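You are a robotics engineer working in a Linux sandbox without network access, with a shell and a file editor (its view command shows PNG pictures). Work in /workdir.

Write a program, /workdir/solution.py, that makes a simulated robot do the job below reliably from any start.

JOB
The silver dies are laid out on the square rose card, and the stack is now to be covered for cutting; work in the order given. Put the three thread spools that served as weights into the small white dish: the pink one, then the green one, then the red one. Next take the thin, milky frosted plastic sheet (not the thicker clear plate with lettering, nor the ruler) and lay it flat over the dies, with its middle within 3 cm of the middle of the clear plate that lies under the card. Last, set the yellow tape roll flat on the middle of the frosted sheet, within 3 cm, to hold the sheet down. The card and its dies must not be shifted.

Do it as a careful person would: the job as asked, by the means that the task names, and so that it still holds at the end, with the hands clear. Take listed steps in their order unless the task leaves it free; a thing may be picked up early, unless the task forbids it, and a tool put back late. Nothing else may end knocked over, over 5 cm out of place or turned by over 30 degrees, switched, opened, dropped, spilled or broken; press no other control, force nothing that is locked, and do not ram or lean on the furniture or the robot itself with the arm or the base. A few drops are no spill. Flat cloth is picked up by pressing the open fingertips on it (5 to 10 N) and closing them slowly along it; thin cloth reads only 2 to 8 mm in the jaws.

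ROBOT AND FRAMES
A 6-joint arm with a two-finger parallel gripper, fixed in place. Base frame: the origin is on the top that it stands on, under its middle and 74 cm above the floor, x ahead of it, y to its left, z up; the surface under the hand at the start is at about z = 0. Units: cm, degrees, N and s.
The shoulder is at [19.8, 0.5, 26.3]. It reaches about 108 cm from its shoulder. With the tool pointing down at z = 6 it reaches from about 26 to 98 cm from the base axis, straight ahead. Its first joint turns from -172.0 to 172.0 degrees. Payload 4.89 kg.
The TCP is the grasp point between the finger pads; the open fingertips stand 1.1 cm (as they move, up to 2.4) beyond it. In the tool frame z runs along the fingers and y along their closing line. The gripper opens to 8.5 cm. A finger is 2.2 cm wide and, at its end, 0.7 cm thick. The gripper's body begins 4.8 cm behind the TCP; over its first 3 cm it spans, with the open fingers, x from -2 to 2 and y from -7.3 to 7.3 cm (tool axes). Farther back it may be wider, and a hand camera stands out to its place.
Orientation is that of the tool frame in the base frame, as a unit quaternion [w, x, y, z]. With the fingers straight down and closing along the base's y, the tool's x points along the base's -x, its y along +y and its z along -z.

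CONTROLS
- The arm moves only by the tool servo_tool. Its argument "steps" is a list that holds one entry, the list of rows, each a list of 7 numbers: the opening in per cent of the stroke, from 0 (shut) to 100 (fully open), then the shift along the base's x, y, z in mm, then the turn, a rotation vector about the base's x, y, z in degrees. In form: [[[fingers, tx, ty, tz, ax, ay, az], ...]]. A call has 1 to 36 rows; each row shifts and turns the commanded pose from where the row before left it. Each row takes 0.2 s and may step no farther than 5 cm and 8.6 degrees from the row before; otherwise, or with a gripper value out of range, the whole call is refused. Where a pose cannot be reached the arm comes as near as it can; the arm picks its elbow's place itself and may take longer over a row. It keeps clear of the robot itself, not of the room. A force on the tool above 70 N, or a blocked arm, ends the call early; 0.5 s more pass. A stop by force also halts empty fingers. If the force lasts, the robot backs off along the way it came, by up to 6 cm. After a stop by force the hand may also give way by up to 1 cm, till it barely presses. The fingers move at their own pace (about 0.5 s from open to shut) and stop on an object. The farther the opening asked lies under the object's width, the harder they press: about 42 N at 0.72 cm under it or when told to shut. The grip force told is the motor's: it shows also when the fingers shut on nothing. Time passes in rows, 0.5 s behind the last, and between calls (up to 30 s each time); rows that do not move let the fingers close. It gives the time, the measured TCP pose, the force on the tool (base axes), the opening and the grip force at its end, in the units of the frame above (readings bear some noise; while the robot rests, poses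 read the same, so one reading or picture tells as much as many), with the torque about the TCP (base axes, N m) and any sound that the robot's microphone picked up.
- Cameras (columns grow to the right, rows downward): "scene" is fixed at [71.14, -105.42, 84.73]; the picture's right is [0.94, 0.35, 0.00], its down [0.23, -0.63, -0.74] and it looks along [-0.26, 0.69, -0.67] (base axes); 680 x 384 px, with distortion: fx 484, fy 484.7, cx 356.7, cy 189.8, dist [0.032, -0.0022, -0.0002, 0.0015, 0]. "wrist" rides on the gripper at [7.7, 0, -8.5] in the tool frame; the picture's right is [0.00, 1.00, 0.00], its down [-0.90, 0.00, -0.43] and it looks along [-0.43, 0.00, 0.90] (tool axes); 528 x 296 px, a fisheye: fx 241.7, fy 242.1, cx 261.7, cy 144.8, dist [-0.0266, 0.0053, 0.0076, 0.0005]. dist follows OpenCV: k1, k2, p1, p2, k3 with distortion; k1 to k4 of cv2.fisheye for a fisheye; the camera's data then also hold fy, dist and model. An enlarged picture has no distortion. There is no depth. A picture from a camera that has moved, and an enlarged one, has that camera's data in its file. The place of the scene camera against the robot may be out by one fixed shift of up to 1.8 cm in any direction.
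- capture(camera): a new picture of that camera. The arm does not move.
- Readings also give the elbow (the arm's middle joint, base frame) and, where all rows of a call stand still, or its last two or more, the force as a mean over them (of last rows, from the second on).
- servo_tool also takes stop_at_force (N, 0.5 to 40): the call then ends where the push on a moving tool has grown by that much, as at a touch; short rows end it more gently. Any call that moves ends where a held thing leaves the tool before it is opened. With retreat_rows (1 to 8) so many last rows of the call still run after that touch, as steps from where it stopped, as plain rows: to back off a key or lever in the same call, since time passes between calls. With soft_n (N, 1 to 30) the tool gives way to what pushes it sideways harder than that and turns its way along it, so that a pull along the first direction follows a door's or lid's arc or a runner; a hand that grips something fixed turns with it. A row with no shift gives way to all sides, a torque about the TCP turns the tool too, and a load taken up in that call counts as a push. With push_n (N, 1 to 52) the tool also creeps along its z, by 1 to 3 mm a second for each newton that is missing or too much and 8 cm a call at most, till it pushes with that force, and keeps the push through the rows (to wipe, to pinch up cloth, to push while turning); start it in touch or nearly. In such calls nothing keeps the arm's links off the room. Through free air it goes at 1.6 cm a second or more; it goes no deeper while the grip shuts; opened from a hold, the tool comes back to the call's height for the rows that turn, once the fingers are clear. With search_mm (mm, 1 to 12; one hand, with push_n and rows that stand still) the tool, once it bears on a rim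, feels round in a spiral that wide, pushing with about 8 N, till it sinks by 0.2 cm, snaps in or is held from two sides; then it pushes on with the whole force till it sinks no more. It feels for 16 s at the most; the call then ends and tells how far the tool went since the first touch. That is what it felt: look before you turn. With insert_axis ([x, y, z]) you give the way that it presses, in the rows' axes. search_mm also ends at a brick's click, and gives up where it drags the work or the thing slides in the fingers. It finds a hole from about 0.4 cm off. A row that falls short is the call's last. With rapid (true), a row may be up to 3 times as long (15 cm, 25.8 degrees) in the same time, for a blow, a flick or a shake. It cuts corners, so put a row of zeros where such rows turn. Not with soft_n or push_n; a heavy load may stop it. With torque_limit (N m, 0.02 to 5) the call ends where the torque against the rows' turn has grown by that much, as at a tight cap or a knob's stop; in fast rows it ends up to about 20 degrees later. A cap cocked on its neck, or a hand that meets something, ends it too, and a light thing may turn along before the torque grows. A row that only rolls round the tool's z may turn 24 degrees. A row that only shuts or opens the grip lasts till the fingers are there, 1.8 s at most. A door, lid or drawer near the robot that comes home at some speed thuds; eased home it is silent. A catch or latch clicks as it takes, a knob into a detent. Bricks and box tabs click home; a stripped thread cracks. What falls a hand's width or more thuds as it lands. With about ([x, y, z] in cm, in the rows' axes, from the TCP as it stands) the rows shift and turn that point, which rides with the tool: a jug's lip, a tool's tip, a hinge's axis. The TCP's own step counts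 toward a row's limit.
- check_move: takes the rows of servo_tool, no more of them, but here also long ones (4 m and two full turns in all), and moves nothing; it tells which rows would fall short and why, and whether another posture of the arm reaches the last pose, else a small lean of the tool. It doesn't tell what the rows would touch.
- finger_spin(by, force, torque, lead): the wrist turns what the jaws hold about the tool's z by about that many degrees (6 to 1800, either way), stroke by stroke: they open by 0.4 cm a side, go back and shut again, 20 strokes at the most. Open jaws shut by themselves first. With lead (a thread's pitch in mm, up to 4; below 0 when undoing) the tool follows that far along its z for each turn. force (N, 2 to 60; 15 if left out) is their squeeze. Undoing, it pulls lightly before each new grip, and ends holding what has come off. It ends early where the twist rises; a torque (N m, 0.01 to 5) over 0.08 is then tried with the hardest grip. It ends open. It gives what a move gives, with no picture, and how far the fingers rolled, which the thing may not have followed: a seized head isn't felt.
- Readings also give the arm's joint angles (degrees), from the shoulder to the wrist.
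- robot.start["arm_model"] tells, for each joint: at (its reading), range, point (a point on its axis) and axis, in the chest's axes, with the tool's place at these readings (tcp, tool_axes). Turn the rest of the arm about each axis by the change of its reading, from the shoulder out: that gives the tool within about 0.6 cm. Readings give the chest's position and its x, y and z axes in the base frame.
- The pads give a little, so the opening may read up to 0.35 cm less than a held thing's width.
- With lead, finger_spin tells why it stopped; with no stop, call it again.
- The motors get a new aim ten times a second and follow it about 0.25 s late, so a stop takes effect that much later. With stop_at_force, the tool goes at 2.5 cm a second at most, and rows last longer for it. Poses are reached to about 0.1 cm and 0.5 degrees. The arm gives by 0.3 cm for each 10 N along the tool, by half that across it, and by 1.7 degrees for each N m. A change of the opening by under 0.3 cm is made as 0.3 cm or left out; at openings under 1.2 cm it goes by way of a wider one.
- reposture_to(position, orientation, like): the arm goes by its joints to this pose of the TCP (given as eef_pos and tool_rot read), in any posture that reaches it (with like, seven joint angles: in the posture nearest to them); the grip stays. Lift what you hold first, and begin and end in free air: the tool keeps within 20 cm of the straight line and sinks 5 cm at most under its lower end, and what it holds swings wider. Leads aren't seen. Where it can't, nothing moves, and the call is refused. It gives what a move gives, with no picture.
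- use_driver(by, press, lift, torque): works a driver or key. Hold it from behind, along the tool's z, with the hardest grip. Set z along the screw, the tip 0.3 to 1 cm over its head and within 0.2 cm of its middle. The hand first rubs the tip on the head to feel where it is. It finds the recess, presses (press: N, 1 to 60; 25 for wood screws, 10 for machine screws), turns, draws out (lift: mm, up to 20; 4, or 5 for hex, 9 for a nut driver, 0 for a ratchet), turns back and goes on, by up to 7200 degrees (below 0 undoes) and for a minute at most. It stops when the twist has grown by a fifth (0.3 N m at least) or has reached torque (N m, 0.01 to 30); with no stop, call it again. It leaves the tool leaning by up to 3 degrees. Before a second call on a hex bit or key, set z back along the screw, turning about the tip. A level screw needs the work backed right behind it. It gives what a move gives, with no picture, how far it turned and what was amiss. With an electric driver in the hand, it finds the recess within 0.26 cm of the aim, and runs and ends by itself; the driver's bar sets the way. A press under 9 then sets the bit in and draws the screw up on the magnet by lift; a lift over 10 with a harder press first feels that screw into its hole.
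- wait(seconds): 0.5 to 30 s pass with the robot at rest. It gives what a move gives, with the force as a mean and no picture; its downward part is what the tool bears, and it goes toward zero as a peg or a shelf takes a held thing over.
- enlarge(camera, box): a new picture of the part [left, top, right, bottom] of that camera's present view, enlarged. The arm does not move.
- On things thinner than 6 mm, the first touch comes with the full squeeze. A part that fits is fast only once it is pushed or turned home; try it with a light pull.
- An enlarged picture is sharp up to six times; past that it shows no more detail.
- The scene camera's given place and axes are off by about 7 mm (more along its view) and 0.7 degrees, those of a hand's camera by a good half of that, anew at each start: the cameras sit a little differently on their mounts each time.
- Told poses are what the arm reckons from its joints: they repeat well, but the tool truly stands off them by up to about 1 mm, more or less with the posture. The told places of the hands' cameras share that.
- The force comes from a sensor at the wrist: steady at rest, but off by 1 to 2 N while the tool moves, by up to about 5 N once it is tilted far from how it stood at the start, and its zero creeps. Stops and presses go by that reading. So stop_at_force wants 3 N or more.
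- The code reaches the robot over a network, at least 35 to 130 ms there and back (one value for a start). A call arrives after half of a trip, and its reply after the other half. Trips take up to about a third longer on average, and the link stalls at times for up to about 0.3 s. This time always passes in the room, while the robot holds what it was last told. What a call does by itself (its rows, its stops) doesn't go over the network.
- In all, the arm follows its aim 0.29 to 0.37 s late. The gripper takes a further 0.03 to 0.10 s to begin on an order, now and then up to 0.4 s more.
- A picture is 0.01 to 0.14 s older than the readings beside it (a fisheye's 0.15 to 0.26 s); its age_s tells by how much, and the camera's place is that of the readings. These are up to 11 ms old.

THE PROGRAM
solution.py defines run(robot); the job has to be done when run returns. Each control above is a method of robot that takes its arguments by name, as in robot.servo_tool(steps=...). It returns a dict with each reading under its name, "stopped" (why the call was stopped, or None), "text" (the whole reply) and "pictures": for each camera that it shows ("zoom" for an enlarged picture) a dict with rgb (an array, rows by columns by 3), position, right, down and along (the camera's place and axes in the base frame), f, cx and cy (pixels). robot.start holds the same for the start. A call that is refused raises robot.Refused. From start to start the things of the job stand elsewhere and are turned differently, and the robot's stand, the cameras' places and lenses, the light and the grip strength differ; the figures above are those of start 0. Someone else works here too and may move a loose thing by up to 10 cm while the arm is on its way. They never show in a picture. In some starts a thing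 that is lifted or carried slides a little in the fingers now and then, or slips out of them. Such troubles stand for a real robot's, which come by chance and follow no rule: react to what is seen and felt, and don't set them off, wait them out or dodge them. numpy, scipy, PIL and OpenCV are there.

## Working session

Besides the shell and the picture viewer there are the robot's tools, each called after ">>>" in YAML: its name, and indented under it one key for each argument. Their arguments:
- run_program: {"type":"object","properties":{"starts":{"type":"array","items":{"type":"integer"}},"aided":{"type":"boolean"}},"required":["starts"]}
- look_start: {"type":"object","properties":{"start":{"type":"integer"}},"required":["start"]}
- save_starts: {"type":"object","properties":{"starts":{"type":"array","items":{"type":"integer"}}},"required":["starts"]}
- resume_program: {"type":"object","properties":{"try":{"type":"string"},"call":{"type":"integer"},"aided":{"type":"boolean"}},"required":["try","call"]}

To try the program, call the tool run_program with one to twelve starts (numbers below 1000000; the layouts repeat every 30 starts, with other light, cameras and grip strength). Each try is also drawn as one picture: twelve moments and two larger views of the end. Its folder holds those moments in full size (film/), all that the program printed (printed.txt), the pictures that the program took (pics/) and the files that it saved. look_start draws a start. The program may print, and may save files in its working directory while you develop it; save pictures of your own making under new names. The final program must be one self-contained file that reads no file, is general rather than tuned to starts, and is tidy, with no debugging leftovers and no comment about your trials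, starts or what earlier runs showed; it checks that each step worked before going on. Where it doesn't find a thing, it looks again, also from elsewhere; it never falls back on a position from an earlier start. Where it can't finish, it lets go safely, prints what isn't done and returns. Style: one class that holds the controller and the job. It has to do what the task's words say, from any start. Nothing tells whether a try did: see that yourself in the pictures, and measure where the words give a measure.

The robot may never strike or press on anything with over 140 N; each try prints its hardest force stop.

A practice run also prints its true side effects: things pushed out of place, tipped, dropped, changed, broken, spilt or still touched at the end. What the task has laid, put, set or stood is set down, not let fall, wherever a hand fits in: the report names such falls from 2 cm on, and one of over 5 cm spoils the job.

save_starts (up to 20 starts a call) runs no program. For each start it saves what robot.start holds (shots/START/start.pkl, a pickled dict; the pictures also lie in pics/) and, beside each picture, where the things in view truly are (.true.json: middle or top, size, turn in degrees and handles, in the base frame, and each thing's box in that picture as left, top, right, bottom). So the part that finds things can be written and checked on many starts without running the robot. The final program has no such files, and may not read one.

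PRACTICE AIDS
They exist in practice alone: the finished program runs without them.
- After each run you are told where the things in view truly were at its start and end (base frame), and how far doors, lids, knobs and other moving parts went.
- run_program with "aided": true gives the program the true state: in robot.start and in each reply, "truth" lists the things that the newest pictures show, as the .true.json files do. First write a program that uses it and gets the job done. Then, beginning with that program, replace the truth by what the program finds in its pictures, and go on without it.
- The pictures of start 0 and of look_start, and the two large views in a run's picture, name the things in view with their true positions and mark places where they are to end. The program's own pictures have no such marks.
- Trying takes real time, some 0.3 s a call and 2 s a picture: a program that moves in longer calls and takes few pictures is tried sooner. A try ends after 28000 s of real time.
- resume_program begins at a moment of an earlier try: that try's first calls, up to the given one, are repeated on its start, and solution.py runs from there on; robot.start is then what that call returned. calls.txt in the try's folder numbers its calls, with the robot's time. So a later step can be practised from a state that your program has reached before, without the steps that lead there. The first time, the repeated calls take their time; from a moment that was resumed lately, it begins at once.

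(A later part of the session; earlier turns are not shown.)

View /workdir/pics/a.png

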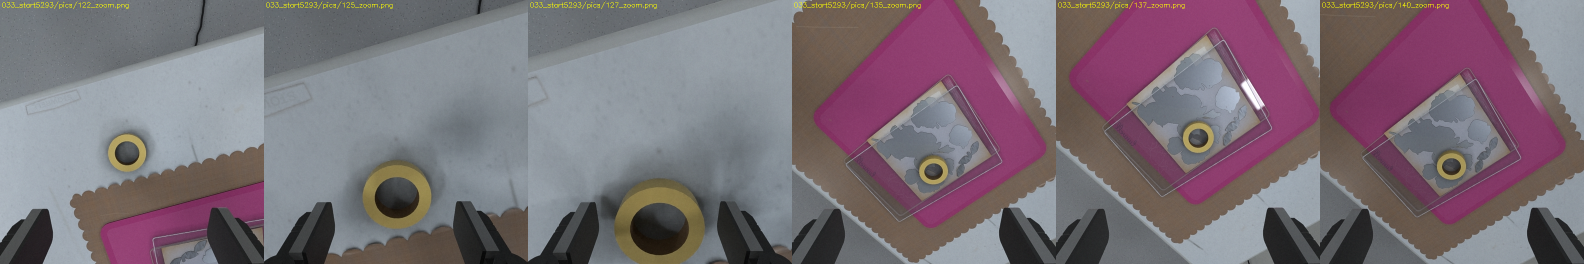

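>>> run_program:
  starts: [7006,7037,7068,7099,7130,7161,7192,7223,7254,7285,7317,7349]
  aided: false

```text
start 7006: the program ran to its end; ended at 194 s after 120 calls; force stops 0; side effects: none; picture: runs/034_start7006/film.png
truly, at the start (base frame, cm): thread spool middle [62.7, -48.3, 2.8], turned 0.0 degrees; small white dish middle [82.4, -9.2, 1.8], turned 133.0 degrees; thread spool middle [69.1, -50.7, 2.8], turned 0.0 degrees; thread spool middle [66.3, -41.0, 2.8], turned 0.0 degrees; frosted plastic shim middle [22.6, -61.0, 0.0], turned 38.0 degrees; stack of plate, topper and dies top [64.9, -48.2, 0.7], turned -1.0 degrees; washi tape roll middle [94.1, -54.5, 0.8], turned -126.0 degrees; blue ball stylus middle [50.8, -20.6, 0.5], turned 3.0 degrees; low-tack tape piece middle [59.1, -40.5, 0.6], turned 0.0 degrees; clear grid ruler middle [27.6, -36.5, 0.1], turned 113.0 degrees; double rose die middle [60.7, -42.2, 0.6], turned -2.0 degrees; pink silicone mat middle [63.7, -44.2, 0.1], turned 0.0 degrees; brown non-stick liner middle [61.6, -47.6, 0.0], turned 0.0 degrees; single rose die middle [66.4, -41.0, 0.6], turned -2.0 degrees; rose spray die middle [62.9, -48.0, 0.6], turned -2.0 degrees; pink rose topper card middle [64.9, -46.1, 0.6], turned -2.0 degrees
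truly, at the end (base frame, cm): thread spool middle [80.8, -9.7, 2.9], turned 67.0 degrees; small white dish middle [82.4, -9.2, 1.8], turned 133.0 degrees; thread spool middle [82.8, -7.5, 2.9], turned 60.0 degrees; thread spool middle [83.5, -10.3, 2.9], turned -7.0 degrees; frosted plastic shim middle [66.1, -48.7, 0.7], turned -5.0 degrees; stack of plate, topper and dies top [64.9, -48.2, 0.7], turned -1.0 degrees; washi tape roll middle [66.1, -49.0, 1.5], turned -131.0 degrees; double rose die middle [60.7, -42.2, 0.6], turned -2.0 degrees; low-tack tape piece middle [59.1, -40.5, 0.6], turned 0.0 degrees; rose spray die middle [62.9, -48.0, 0.6], turned -2.0 degrees; pink rose topper card middle [64.9, -46.1, 0.6], turned -2.0 degrees; pink silicone mat middle [63.7, -44.2, 0.1], turned 0.0 degrees; brown non-stick liner middle [61.6, -47.6, 0.0], turned 0.0 degrees; single rose die middle [66.4, -41.0, 0.6], turned -2.0 degrees; scored cutting plate middle [64.9, -48.2, 0.4], turned -1.0 degrees; rosebud die middle [69.8, -45.8, 0.6], turned -2.0 degrees
Done.

start 7037: the program ran to its end; ended at 206 s after 117 calls; force stops 0; side effects: none; picture: runs/034_start7037/film.png
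truly, at the start (base frame, cm): thread spool middle [57.7, -48.3, 2.8], turned 0.0 degrees; small white dish middle [75.5, 2.0, 1.8], turned -111.0 degrees; thread spool middle [64.1, -50.7, 2.8], turned 0.0 degrees; thread spool middle [61.3, -41.0, 2.8], turned 0.0 degrees; frosted plastic shim middle [17.6, -61.0, 0.0], turned 38.0 degrees; stack of plate, topper and dies top [59.9, -48.2, 0.7], turned -1.0 degrees; washi tape roll middle [86.1, -36.2, 0.8], turned 127.0 degrees; blue ball stylus middle [45.8, -20.6, 0.5], turned 3.0 degrees
truly, at the end (base frame, cm): thread spool middle [74.0, 1.2, 2.9], turned 74.0 degrees; small white dish middle [75.5, 2.0, 1.8], turned -111.0 degrees; thread spool middle [75.6, 3.7, 2.9], turned 71.0 degrees; thread spool middle [76.9, 1.1, 2.9], turned 4.0 degrees; frosted plastic shim middle [59.7, -48.3, 0.7], turned -2.0 degrees; stack of plate, topper and dies top [59.9, -48.2, 0.7], turned -1.0 degrees; washi tape roll middle [59.6, -48.5, 1.5], turned 127.0 degrees; low-tack tape piece middle [54.1, -40.5, 0.6], turned 0.0 degrees; double rose die middle [55.7, -42.2, 0.6], turned -2.0 degrees; rose spray die middle [57.9, -48.1, 0.6], turned -2.0 degrees; pink rose topper card middle [59.9, -46.1, 0.6], turned -2.0 degrees; pink silicone mat middle [58.7, -44.2, 0.1], turned 0.0 degrees; brown non-stick liner middle [56.6, -47.6, 0.0], turned 0.0 degrees; single rose die middle [61.5, -40.9, 0.6], turned -2.0 degrees; scored cutting plate middle [59.9, -48.2, 0.4], turned -1.0 degrees; rosebud die middle [64.8, -45.8, 0.6], turned -2.0 degrees
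Done.

start 7068: the program ran to its end; ended at 208 s after 120 calls; force stops 0; side effects: none; picture: runs/034_start7068/film.png
truly, at the start (base frame, cm): thread spool middle [62.7, -48.3, 2.8], turned 0.0 degrees; small white dish middle [70.8, -2.1, 1.8], turned -63.0 degrees; thread spool middle [69.1, -50.7, 2.8], turned 0.0 degrees; thread spool middle [66.3, -41.0, 2.8], turned 0.0 degrees; frosted plastic shim middle [22.6, -61.0, 0.0], turned 38.0 degrees; stack of plate, topper and dies top [64.9, -48.2, 0.7], turned -1.0 degrees; washi tape roll middle [93.1, -39.0, 0.8], turned 136.0 degrees; blue ball stylus middle [50.8, -20.6, 0.5], turned 3.0 degrees
truly, at the end (base frame, cm): thread spool middle [69.2, -2.7, 2.9], turned 69.0 degrees; small white dish middle [70.8, -2.1, 1.8], turned -63.0 degrees; thread spool middle [71.2, -0.5, 2.9], turned 69.0 degrees; thread spool middle [72.1, -3.1, 2.9], turned -6.0 degrees; frosted plastic shim middle [64.6, -48.0, 0.7], turned -3.0 degrees; stack of plate, topper and dies top [64.9, -48.2, 0.7], turned -1.0 degrees; washi tape roll middle [64.8, -47.9, 1.5], turned 135.0 degrees; low-tack tape piece middle [59.1, -40.5, 0.6], turned 0.0 degrees; double rose die middle [60.7, -42.2, 0.6], turned -2.0 degrees; rose spray die middle [62.9, -48.0, 0.6], turned -2.0 degrees; pink rose topper card middle [64.9, -46.1, 0.6], turned -2.0 degrees; pink silicone mat middle [63.7, -44.2, 0.1], turned 0.0 degrees; brown non-stick liner middle [61.6, -47.6, 0.0], turned 0.0 degrees; single rose die middle [66.5, -40.9, 0.6], turned -2.0 degrees; scored cutting plate middle [64.9, -48.2, 0.4], turned -1.0 degrees; rosebud die middle [69.8, -45.8, 0.6], turned -2.0 degrees
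Done.

start 7099: the program ran to its end; ended at 194 s after 119 calls; force stops 0; side effects: none; picture: runs/034_start7099/film.png
truly, at the start (base frame, cm): thread spool middle [62.7, -48.3, 2.8], turned 0.0 degrees; small white dish middle [69.1, -14.4, 1.8], turned 149.0 degrees; thread spool middle [69.1, -50.7, 2.8], turned 0.0 degrees; thread spool middle [66.3, -41.0, 2.8], turned 0.0 degrees; frosted plastic shim middle [22.6, -61.0, 0.0], turned 38.0 degrees; stack of plate, topper and dies top [64.9, -48.2, 0.7], turned -1.0 degrees; washi tape roll middle [92.0, -55.4, 0.8], turned -140.0 degrees; clear grid ruler middle [27.6, -36.5, 0.1], turned 113.0 degrees; smooth top plate middle [-5.5, -58.5, 0.2], turned 89.0 degrees; die cutting machine middle [-18.0, -36.5, 6.1], turned 0.0 degrees
truly, at the end (base frame, cm): thread spool middle [67.4, -14.9, 2.9], turned 57.0 degrees; small white dish middle [69.1, -14.4, 1.8], turned 149.0 degrees; thread spool middle [69.6, -12.7, 2.9], turned 55.0 degrees; thread spool middle [70.3, -15.4, 2.9], turned -8.0 degrees; frosted plastic shim middle [64.7, -48.1, 0.7], turned -2.0 degrees; stack of plate, topper and dies top [64.9, -48.2, 0.7], turned -1.0 degrees; washi tape roll middle [64.7, -48.2, 1.5], turned -139.0 degrees; low-tack tape piece middle [59.1, -40.5, 0.6], turned 0.0 degrees; double rose die middle [60.7, -42.2, 0.6], turned -2.0 degrees; rose spray die middle [62.9, -48.1, 0.6], turned -2.0 degrees; pink rose topper card middle [64.9, -46.1, 0.6], turned -2.0 degrees; pink silicone mat middle [63.7, -44.2, 0.1], turned 0.0 degrees; brown non-stick liner middle [61.6, -47.6, 0.0], turned 0.0 degrees; single rose die middle [66.5, -40.9, 0.6], turned -2.0 degrees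; scored cutting plate middle [64.9, -48.2, 0.4], turned -1.0 degrees; rosebud die middle [69.8, -45.8, 0.6], turned -2.0 degrees
truly, parts that move: cutter reverse button slides from 0 (shut) to 2 (open) mm: -0 at the start, -0 to -0 on the way, -0 at the end
Done.

start 7130: the program ran to its end; ended at 196 s after 120 calls; force stops 0; side effects: none; picture: runs/034_start7130/film.png
truly, at the start (base frame, cm): thread spool middle [62.7, -48.3, 2.8], turned 0.0 degrees; small white dish middle [71.1, -3.0, 1.8], turned 59.0 degrees; thread spool middle [69.1, -50.7, 2.8], turned 0.0 degrees; thread spool middle [66.3, -41.0, 2.8], turned 0.0 degrees; frosted plastic shim middle [22.6, -61.0, 0.0], turned 38.0 degrees; stack of plate, topper and dies top [64.9, -48.2, 0.7], turned -1.0 degrees; washi tape roll middle [89.2, -43.9, 0.8], turned -124.0 degrees; low-tack tape piece middle [59.1, -40.5, 0.6], turned 0.0 degrees; double rose die middle [60.7, -42.2, 0.6], turned -2.0 degrees; blue ball stylus middle [50.8, -20.6, 0.5], turned 3.0 degrees; brown non-stick liner middle [61.6, -47.6, 0.0], turned 0.0 degrees; pink silicone mat middle [63.7, -44.2, 0.1], turned 0.0 degrees; rose spray die middle [62.9, -48.0, 0.6], turned -2.0 degrees; clear grid ruler middle [27.6, -36.5, 0.1], turned 113.0 degrees; single rose die middle [66.4, -41.0, 0.6], turned -2.0 degrees; pink rose topper card middle [64.9, -46.1, 0.6], turned -2.0 degrees
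truly, at the end (base frame, cm): thread spool middle [69.6, -3.6, 2.9], turned 68.0 degrees; small white dish middle [71.1, -3.0, 1.8], turned 59.0 degrees; thread spool middle [71.3, -1.3, 2.9], turned 64.0 degrees; thread spool middle [72.5, -4.1, 2.9], turned -2.0 degrees; frosted plastic shim middle [64.9, -48.3, 0.7], turned -2.0 degrees; stack of plate, topper and dies top [64.9, -48.2, 0.7], turned -1.0 degrees; washi tape roll middle [64.9, -48.4, 1.5], turned -125.0 degrees; double rose die middle [60.7, -42.2, 0.6], turned -2.0 degrees; low-tack tape piece middle [59.1, -40.5, 0.6], turned 0.0 degrees; rose spray die middle [62.9, -48.0, 0.6], turned -2.0 degrees; pink rose topper card middle [64.9, -46.1, 0.6], turned -2.0 degrees; pink silicone mat middle [63.7, -44.2, 0.1], turned 0.0 degrees; brown non-stick liner middle [61.6, -47.6, 0.0], turned 0.0 degrees; single rose die middle [66.4, -41.0, 0.6], turned -2.0 degrees; scored cutting plate middle [64.9, -48.2, 0.4], turned -1.0 degrees; rosebud die middle [69.8, -45.8, 0.6], turned -2.0 degrees
Done.

start 7161: the program ran to its end; ended at 208 s after 121 calls; force stops 0; side effects: none; picture: runs/034_start7161/film.png
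truly, at the start (base frame, cm): thread spool middle [57.7, -48.3, 2.8], turned 0.0 degrees; small white dish middle [88.4, -23.3, 1.8], turned -77.0 degrees; thread spool middle [64.1, -50.7, 2.8], turned 0.0 degrees; thread spool middle [61.3, -41.0, 2.8], turned 0.0 degrees; frosted plastic shim middle [17.6, -61.0, 0.0], turned 38.0 degrees; stack of plate, topper and dies top [59.9, -48.2, 0.7], turned -1.0 degrees; washi tape roll middle [84.3, -49.4, 0.8], turned 167.0 degrees; blue ball stylus middle [45.8, -20.6, 0.5], turned 3.0 degrees; clear grid ruler middle [22.6, -36.5, 0.1], turned 113.0 degrees; double rose die middle [55.7, -42.2, 0.6], turned -2.0 degrees
truly, at the end (base frame, cm): thread spool middle [86.8, -23.8, 2.9], turned 58.0 degrees; small white dish middle [88.4, -23.3, 1.8], turned -77.0 degrees; thread spool middle [88.8, -21.6, 2.9], turned 56.0 degrees; thread spool middle [89.6, -24.3, 2.9], turned -9.0 degrees; frosted plastic shim middle [59.5, -48.3, 0.7], turned -3.0 degrees; stack of plate, topper and dies top [59.9, -48.2, 0.7], turned -1.0 degrees; washi tape roll middle [59.5, -48.4, 1.5], turned 167.0 degrees; low-tack tape piece middle [54.1, -40.5, 0.6], turned 0.0 degrees; double rose die middle [55.7, -42.2, 0.6], turned -2.0 degrees; rose spray die middle [57.9, -48.0, 0.6], turned -2.0 degrees; pink rose topper card middle [59.9, -46.1, 0.6], turned -2.0 degrees; pink silicone mat middle [58.7, -44.2, 0.1], turned 0.0 degrees; brown non-stick liner middle [56.6, -47.6, 0.0], turned 0.0 degrees; single rose die middle [61.4, -41.0, 0.6], turned -2.0 degrees; scored cutting plate middle [59.9, -48.2, 0.4], turned -1.0 degrees; rosebud die middle [64.8, -45.8, 0.6], turned -2.0 degrees
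Done.

start 7192: the program ran to its end; ended at 206 s after 121 calls; force stops 0; side effects: none; picture: runs/034_start7192/film.png
truly, at the start (base frame, cm): thread spool middle [62.7, -48.3, 2.8], turned 0.0 degrees; small white dish middle [64.8, -14.6, 1.8], turned 176.0 degrees; thread spool middle [69.1, -50.7, 2.8], turned 0.0 degrees; thread spool middle [66.3, -41.0, 2.8], turned 0.0 degrees; frosted plastic shim middle [22.6, -61.0, 0.0], turned 38.0 degrees; stack of plate, topper and dies top [64.9, -48.2, 0.7], turned -1.0 degrees; washi tape roll middle [92.0, -41.5, 0.8], turned -79.0 degrees; clear grid ruler middle [27.6, -36.5, 0.1], turned 113.0 degrees; smooth top plate middle [-5.5, -58.5, 0.2], turned 89.0 degrees; low-tack tape piece middle [59.1, -40.5, 0.6], turned 0.0 degrees
truly, at the end (base frame, cm): thread spool middle [63.1, -14.9, 2.9], turned 61.0 degrees; small white dish middle [64.8, -14.6, 1.8], turned 176.0 degrees; thread spool middle [65.3, -12.9, 2.9], turned 55.0 degrees; thread spool middle [66.0, -15.8, 2.9], turned -20.0 degrees; frosted plastic shim middle [65.7, -49.0, 0.7], turned -6.0 degrees; stack of plate, topper and dies top [64.9, -48.2, 0.7], turned -1.0 degrees; washi tape roll middle [65.6, -49.0, 1.5], turned -80.0 degrees; double rose die middle [60.7, -42.2, 0.6], turned -2.0 degrees; low-tack tape piece middle [59.1, -40.5, 0.6], turned 0.0 degrees; rose spray die middle [62.9, -48.1, 0.6], turned -2.0 degrees; pink rose topper card middle [64.9, -46.1, 0.6], turned -2.0 degrees; pink silicone mat middle [63.7, -44.2, 0.1], turned 0.0 degrees; brown non-stick liner middle [61.6, -47.6, 0.0], turned 0.0 degrees; single rose die middle [66.5, -40.9, 0.6], turned -2.0 degrees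; scored cutting plate middle [64.9, -48.2, 0.4], turned -1.0 degrees; rosebud die middle [69.8, -45.8, 0.6], turned -2.0 degrees
Done.

start 7223: the program ran to its end; ended at 198 s after 116 calls; force stops 0; side effects: none; picture: runs/034_start7223/film.png
truly, at the start (base frame, cm): thread spool middle [62.7, -48.3, 2.8], turned 0.0 degrees; small white dish middle [77.2, 1.3, 1.8], turned 76.0 degrees; thread spool middle [69.1, -50.7, 2.8], turned 0.0 degrees; thread spool middle [66.3, -41.0, 2.8], turned 0.0 degrees; frosted plastic shim middle [22.6, -61.0, 0.0], turned 38.0 degrees; stack of plate, topper and dies top [64.9, -48.2, 0.7], turned -1.0 degrees; washi tape roll middle [93.2, -52.3, 0.8], turned -84.0 degrees; blue ball stylus middle [50.8, -20.6, 0.5], turned 3.0 degrees
truly, at the end (base frame, cm): thread spool middle [75.8, 0.5, 2.9], turned 71.0 degrees; small white dish middle [77.2, 1.3, 1.8], turned 76.0 degrees; thread spool middle [77.5, 3.1, 2.9], turned 67.0 degrees; thread spool middle [78.7, 0.5, 2.9], turned -1.0 degrees; frosted plastic shim middle [66.4, -48.7, 0.7], turned -4.0 degrees; stack of plate, topper and dies top [64.9, -48.2, 0.7], turned -1.0 degrees; washi tape roll middle [66.6, -48.9, 1.5], turned -85.0 degrees; double rose die middle [60.7, -42.2, 0.6], turned -2.0 degrees; low-tack tape piece middle [59.1, -40.5, 0.6], turned 0.0 degrees; rose spray die middle [62.9, -48.0, 0.6], turned -2.0 degrees; pink rose topper card middle [64.9, -46.1, 0.6], turned -2.0 degrees; pink silicone mat middle [63.7, -44.2, 0.1], turned 0.0 degrees; single rose die middle [66.5, -40.9, 0.6], turned -2.0 degrees; brown non-stick liner middle [61.6, -47.6, 0.0], turned 0.0 degrees; scored cutting plate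 middle [64.9, -48.2, 0.4], turned -1.0 degrees; rosebud die middle [69.8, -45.8, 0.6], turned -2.0 degrees
Done.

start 7254: the program ran to its end; ended at 219 s after 126 calls; force stops 0; side effects: none; picture: runs/034_start7254/film.png
truly, at the start (base frame, cm): thread spool middle [62.7, -48.3, 2.8], turned 0.0 degrees; small white dish middle [62.1, -3.8, 1.8], turned -17.0 degrees; thread spool middle [69.1, -50.7, 2.8], turned 0.0 degrees; thread spool middle [66.3, -41.0, 2.8], turned 0.0 degrees; frosted plastic shim middle [22.6, -61.0, 0.0], turned 38.0 degrees; stack of plate, topper and dies top [64.9, -48.2, 0.7], turned -1.0 degrees; washi tape roll middle [88.0, -45.3, 0.8], turned 124.0 degrees; clear grid ruler middle [27.6, -36.5, 0.1], turned 113.0 degrees; smooth top plate middle [-5.5, -58.5, 0.2], turned 89.0 degrees; cutter power button middle [-19.4, -42.3, 11.9], slid to -0.0 (shut 0.0, open 0.2); cutter pause button middle [-19.4, -38.8, 11.9], slid to -0.0 (shut 0.0, open 0.2); die cutting machine middle [-18.0, -36.5, 6.1], turned 0.0 degrees
truly, at the end (base frame, cm): thread spool middle [60.5, -4.5, 2.9], turned 66.0 degrees; small white dish middle [62.1, -3.8, 1.8], turned -17.0 degrees; thread spool middle [62.3, -2.2, 2.9], turned 64.0 degrees; thread spool middle [63.5, -4.9, 2.9], turned -2.0 degrees; frosted plastic shim middle [65.4, -48.4, 0.7], turned 0.0 degrees; stack of plate, topper and dies top [64.9, -48.2, 0.7], turned -1.0 degrees; washi tape roll middle [65.5, -48.8, 1.5], turned 125.0 degrees; double rose die middle [60.7, -42.2, 0.6], turned -2.0 degrees; low-tack tape piece middle [59.1, -40.5, 0.6], turned 0.0 degrees; rose spray die middle [62.9, -48.1, 0.6], turned -2.0 degrees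; pink rose topper card middle [64.9, -46.1, 0.6], turned -2.0 degrees; pink silicone mat middle [63.7, -44.2, 0.1], turned 0.0 degrees; brown non-stick liner middle [61.6, -47.6, 0.0], turned 0.0 degrees; single rose die middle [66.4, -41.0, 0.6], turned -2.0 degrees; scored cutting plate middle [64.9, -48.2, 0.4], turned -1.0 degrees; rosebud die middle [69.8, -45.8, 0.6], turned -2.0 degrees
truly, parts that move: cutter power button slides from 0 (shut) to 2 (open) mm: -0 at the start, -0 to -0 on the way, -0 at the end; cutter pause button slides from 0 (shut) to 2 (open) mm: -0 at the start, -0 to -0 on the way, -0 at the end
Done.

start 7285: the program ran to its end; ended at 196 s after 117 calls; force stops 0; side effects: none; picture: runs/034_start7285/film.png
truly, at the start (base frame, cm): thread spool middle [62.7, -48.3, 2.8], turned 0.0 degrees; small white dish middle [93.9, -8.2, 1.8], turned -77.0 degrees; thread spool middle [69.1, -50.7, 2.8], turned 0.0 degrees; thread spool middle [66.3, -41.0, 2.8], turned 0.0 degrees; frosted plastic shim middle [22.6, -61.0, 0.0], turned 38.0 degrees; stack of plate, topper and dies top [64.9, -48.2, 0.7], turned -1.0 degrees; washi tape roll middle [95.8, -47.5, 0.8], turned -90.0 degrees; clear grid ruler middle [27.6, -36.5, 0.1], turned 113.0 degrees; smooth top plate middle [-5.5, -58.5, 0.2], turned 89.0 degrees; cutter power button middle [-19.4, -42.3, 11.9], slid to -0.0 (shut 0.0, open 0.2); cutter pause button middle [-19.4, -38.8, 11.9], slid to -0.0 (shut 0.0, open 0.2); cutter reverse button middle [-19.4, -35.2, 11.9], slid to -0.0 (shut 0.0, open 0.2); die cutting machine middle [-18.0, -36.5, 6.1], turned 0.0 degrees
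truly, at the end (base frame, cm): thread spool middle [92.3, -8.8, 2.9], turned 69.0 degrees; small white dish middle [93.9, -8.2, 1.8], turned -77.0 degrees; thread spool middle [94.3, -6.5, 2.9], turned 66.0 degrees; thread spool middle [95.2, -9.2, 2.9], turned -5.0 degrees; frosted plastic shim middle [64.7, -48.4, 0.7], turned -1.0 degrees; stack of plate, topper and dies top [64.9, -48.2, 0.7], turned -1.0 degrees; washi tape roll middle [64.8, -48.3, 1.5], turned -90.0 degrees; low-tack tape piece middle [59.1, -40.5, 0.6], turned 0.0 degrees; double rose die middle [60.7, -42.2, 0.6], turned -2.0 degrees; rose spray die middle [62.9, -48.0, 0.6], turned -2.0 degrees; pink rose topper card middle [64.9, -46.1, 0.6], turned -2.0 degrees; pink silicone mat middle [63.7, -44.2, 0.1], turned 0.0 degrees; brown non-stick liner middle [61.6, -47.6, 0.0], turned 0.0 degrees; single rose die middle [66.4, -41.0, 0.6], turned -2.0 degrees; scored cutting plate middle [64.9, -48.2, 0.4], turned -1.0 degrees; rosebud die middle [69.8, -45.8, 0.6], turned -2.0 degrees
truly, parts that move: cutter power button slides from 0 (shut) to 2 (open) mm: -0 at the start, -0 to -0 on the way, -0 at the end; cutter pause button slides from 0 (shut) to 2 (open) mm: -0 at the start, -0 to -0 on the way, -0 at the end; cutter reverse button slides from 0 (shut) to 2 (open) mm: -0 at the start, -0 to -0 on the way, -0 at the end
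Done.

start 7317: the program ran to its end; ended at 202 s after 118 calls; force stops 0; side effects: none; picture: runs/034_start7317/film.png
truly, at the start (base frame, cm): thread spool middle [62.7, -48.3, 2.8], turned 0.0 degrees; small white dish middle [76.6, 1.1, 1.8], turned -116.0 degrees; thread spool middle [69.1, -50.7, 2.8], turned 0.0 degrees; thread spool middle [66.3, -41.0, 2.8], turned 0.0 degrees; frosted plastic shim middle [22.6, -61.0, 0.0], turned 38.0 degrees; stack of plate, topper and dies top [64.9, -48.2, 0.7], turned -1.0 degrees; washi tape roll middle [96.2, -54.2, 0.8], turned 62.0 degrees
truly, at the end (base frame, cm): thread spool middle [75.1, 0.3, 2.9], turned 70.0 degrees; small white dish middle [76.6, 1.1, 1.8], turned -115.0 degrees; thread spool middle [76.9, 2.8, 2.9], turned 66.0 degrees; thread spool middle [77.9, 0.2, 2.9], turned -1.0 degrees; frosted plastic shim middle [66.0, -48.9, 0.7], turned -2.0 degrees; stack of plate, topper and dies top [64.9, -48.2, 0.7], turned -1.0 degrees; washi tape roll middle [66.0, -49.2, 1.5], turned 52.0 degrees; double rose die middle [60.7, -42.2, 0.6], turned -2.0 degrees; low-tack tape piece middle [59.1, -40.5, 0.6], turned 0.0 degrees; rose spray die middle [62.9, -48.1, 0.6], turned -2.0 degrees; pink rose topper card middle [64.9, -46.1, 0.6], turned -2.0 degrees; pink silicone mat middle [63.7, -44.2, 0.1], turned 0.0 degrees; brown non-stick liner middle [61.6, -47.6, 0.0], turned 0.0 degrees; single rose die middle [66.4, -41.0, 0.6], turned -2.0 degrees; scored cutting plate middle [64.9, -48.2, 0.4], turned -1.0 degrees; rosebud die middle [69.8, -45.8, 0.6], turned -2.0 degrees
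Done.

start 7349: the program ran to its end; ended at 200 s after 119 calls; force stops 0; side effects: none; picture: runs/034_start7349/film.png
truly, at the start (base frame, cm): thread spool middle [57.7, -48.3, 2.8], turned 0.0 degrees; small white dish middle [71.1, 3.9, 1.8], turned -130.0 degrees; thread spool middle [64.1, -50.7, 2.8], turned 0.0 degrees; thread spool middle [61.3, -41.0, 2.8], turned 0.0 degrees; frosted plastic shim middle [17.6, -61.0, 0.0], turned 38.0 degrees; stack of plate, topper and dies top [59.9, -48.2, 0.7], turned -1.0 degrees; washi tape roll middle [85.8, -35.4, 0.8], turned 55.0 degrees; blue ball stylus middle [45.8, -20.6, 0.5], turned 3.0 degrees; low-tack tape piece middle [54.1, -40.5, 0.6], turned 0.0 degrees; single rose die middle [61.4, -41.0, 0.6], turned -2.0 degrees; double rose die middle [55.7, -42.2, 0.6], turned -2.0 degrees; leaf trio die middle [65.7, -42.4, 0.6], turned 0.0 degrees; pink silicone mat middle [58.7, -44.2, 0.1], turned 0.0 degrees; pink rose topper card middle [59.9, -46.1, 0.6], turned -2.0 degrees; rosebud die middle [64.8, -45.8, 0.6], turned -2.0 degrees; brown non-stick liner middle [56.6, -47.6, 0.0], turned 0.0 degrees
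truly, at the end (base frame, cm): thread spool middle [69.7, 3.2, 2.9], turned 77.0 degrees; small white dish middle [71.1, 3.9, 1.8], turned -130.0 degrees; thread spool middle [71.3, 5.6, 2.9], turned 72.0 degrees; thread spool middle [72.4, 2.8, 2.9], turned 5.0 degrees; frosted plastic shim middle [59.8, -48.8, 0.7], turned -2.0 degrees; stack of plate, topper and dies top [59.9, -48.2, 0.7], turned -1.0 degrees; washi tape roll middle [59.8, -49.5, 1.5], turned 56.0 degrees; double rose die middle [55.7, -42.2, 0.6], turned -2.0 degrees; low-tack tape piece middle [54.1, -40.5, 0.6], turned 0.0 degrees; rose spray die middle [57.9, -48.0, 0.6], turned -2.0 degrees; pink rose topper card middle [59.9, -46.1, 0.6], turned -2.0 degrees; brown non-stick liner middle [56.6, -47.6, 0.0], turned 0.0 degrees; pink silicone mat middle [58.7, -44.2, 0.1], turned 0.0 degrees; scored cutting plate middle [59.9, -48.2, 0.4], turned -1.0 degrees; single rose die middle [61.4, -41.0, 0.6], turned -2.0 degrees; rosebud die middle [64.8, -45.8, 0.6], turned -2.0 degrees
Done.
```

```bash
cd /workdir && cmp solution.py dev/main.py && echo same; python3 -m py_compile solution.py && echo compiles; wc -l solution.py; grep -n "open(\|truth\|pickle\|imwrite\|np.save" solution.py | head; ls -d */ | head -30; find / -type d -name "034_start7254*" 2>/dev/null | head
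```

```text
same
compiles
844 solution.py
__pycache__/
dev/
pics/
runs/
shots/
start0/
/workdir/runs/034_start7254
```

```bash
cd /workdir/runs && ls 034_start7254; echo; cat 034_start7254/printed.txt; echo; cut -c1-130 034_start7254/calls.txt; for d in 033_* 034_*; do echo "== $d $(wc -l < $d/calls.txt)"; cat $d/printed.txt | cut -c1-200; done
```

```text
calls.txt
film
film.png
pics
printed.txt
solution.py

Done.

1 0.0 s enlarge
2 2.6 s reposture_to
3 2.6 s enlarge
4 4.2 s enlarge
5 7.2 s reposture_to
6 7.3 s enlarge
7 10.1 s reposture_to
8 10.1 s enlarge
9 12.2 s servo_tool
10 12.3 s enlarge
11 14.2 s servo_tool
12 17.4 s servo_tool
13 17.4 s enlarge
14 18.4 s servo_tool
15 20.0 s servo_tool
16 21.5 s servo_tool
17 25.9 s servo_tool
18 25.9 s enlarge
19 26.9 s servo_tool
20 29.7 s servo_tool
21 29.7 s enlarge
22 31.3 s servo_tool
23 33.1 s servo_tool
24 34.7 s servo_tool
25 36.6 s servo_tool
26 38.3 s servo_tool
27 39.9 s reposture_to
28 39.9 s enlarge
29 42.7 s reposture_to
30 42.7 s enlarge
31 46.0 s servo_tool
32 46.0 s enlarge
33 47.0 s servo_tool
34 50.2 s servo_tool
35 50.2 s enlarge
36 51.2 s servo_tool
37 52.7 s servo_tool
38 54.3 s servo_tool
39 58.8 s servo_tool
40 58.9 s enlarge
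41 59.9 s servo_tool
42 62.6 s servo_tool
43 62.6 s enlarge
44 64.4 s servo_tool
45 66.2 s servo_tool
46 67.7 s servo_tool
47 69.7 s servo_tool
48 71.4 s servo_tool
49 72.8 s reposture_to
50 72.9 s enlarge
51 74.8 s reposture_to
52 74.8 s enlarge
53 76.9 s servo_tool
54 77.0 s enlarge
55 78.0 s servo_tool
56 81.1 s servo_tool
57 81.1 s enlarge
58 82.1 s servo_tool
59 83.7 s servo_tool
60 85.2 s servo_tool
61 88.9 s servo_tool
62 89.0 s enlarge
63 90.0 s servo_tool
64 92.8 s servo_tool
65 92.8 s enlarge
66 94.8 s servo_tool
67 96.1 s servo_tool
68 97.6 s servo_tool
69 99.6 s servo_tool
70 101.3 s servo_tool
71 102.9 s reposture_to
72 103.0 s enlarge
73 103.2 s enlarge
74 108.9 s reposture_to
75 109.0 s enlarge
76 112.9 s reposture_to
77 113.0 s enlarge
78 116.8 s reposture_to
79 116.8 s enlarge
80 120.3 s reposture_to
81 120.3 s enlarge
82 124.3 s reposture_to
83 126.8 s reposture_to
84 126.8 s enlarge
85 133.8 s servo_tool
86 136.8 s reposture_to
87 143.2 s servo_tool
88 146.0 s servo_tool
89 147.7 s servo_tool
90 149.2 s servo_tool
91 151.6 s servo_tool
92 153.9 s reposture_to
93 155.8 s servo_tool
94 157.8 s servo_tool
95 159.6 s servo_tool
96 162.3 s servo_tool
97 164.7 s servo_tool
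98 170.0 s servo_tool
99 172.5 s servo_tool
100 174.0 s servo_tool
101 177.7 s reposture_to
102 177.7 s enlarge
103 180.2 s enlarge
104 183.2 s reposture_to
105 183.3 s enlarge
106 187.7 s reposture_to
107 187.7 s enlarge
108 190.0 s servo_tool
109 190.0 s enlarge
110 192.4 s servo_tool
111 192.4 s enlarge
112 194.7 s servo_tool
113 195.8 s servo_tool
114 199.9 s servo_tool
115 200.0 s enlarge
116 201.4 s servo_tool
117 204.7 s servo_tool
118 206.2 s servo_tool
119 208.3 s servo_tool
120 209.9 s servo_tool
121 214.0 s reposture_to
122 214.0 s enlarge
123 215.3 s reposture_to
124 215.4 s enlarge
125 219.0 s reposture_to
126 219.1 s enlarge
== 033_start5014 126
Done.
== 033_start5045 122
Done.
== 033_start5076 120
Done.
== 033_start5107 118
Done.
== 033_start5138 118
Done.
== 033_start5169 119
Done.
== 033_start5200 121
Done.
== 033_start5231 119
Done.
== 033_start5262 117
Done.
== 033_start5293 114
Done.
== 033_start5324 127
Done.
== 033_start5355 119
Done.
== 034_start7006 120
Done.
== 034_start7037 117
Done.
== 034_start7068 120
Done.
== 034_start7099 119
Done.
== 034_start7130 120
Done.
== 034_start7161 121
Done.
== 034_start7192 121
Done.
== 034_start7223 116
Done.
== 034_start7254 126
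Done.
== 034_start7285 117
Done.
== 034_start7317 118
Done.
== 034_start7349 119
Done.
```

```bash
cd /workdir && for d in runs/033_* runs/034_*; do cmp -s solution.py $d/solution.py && echo -n "ok " || echo -n "DIFF:$d "; done; echo
```

```text
ok ok ok ok ok ok ok ok ok ok ok ok ok ok ok ok ok ok ok ok ok ok ok ok 
```

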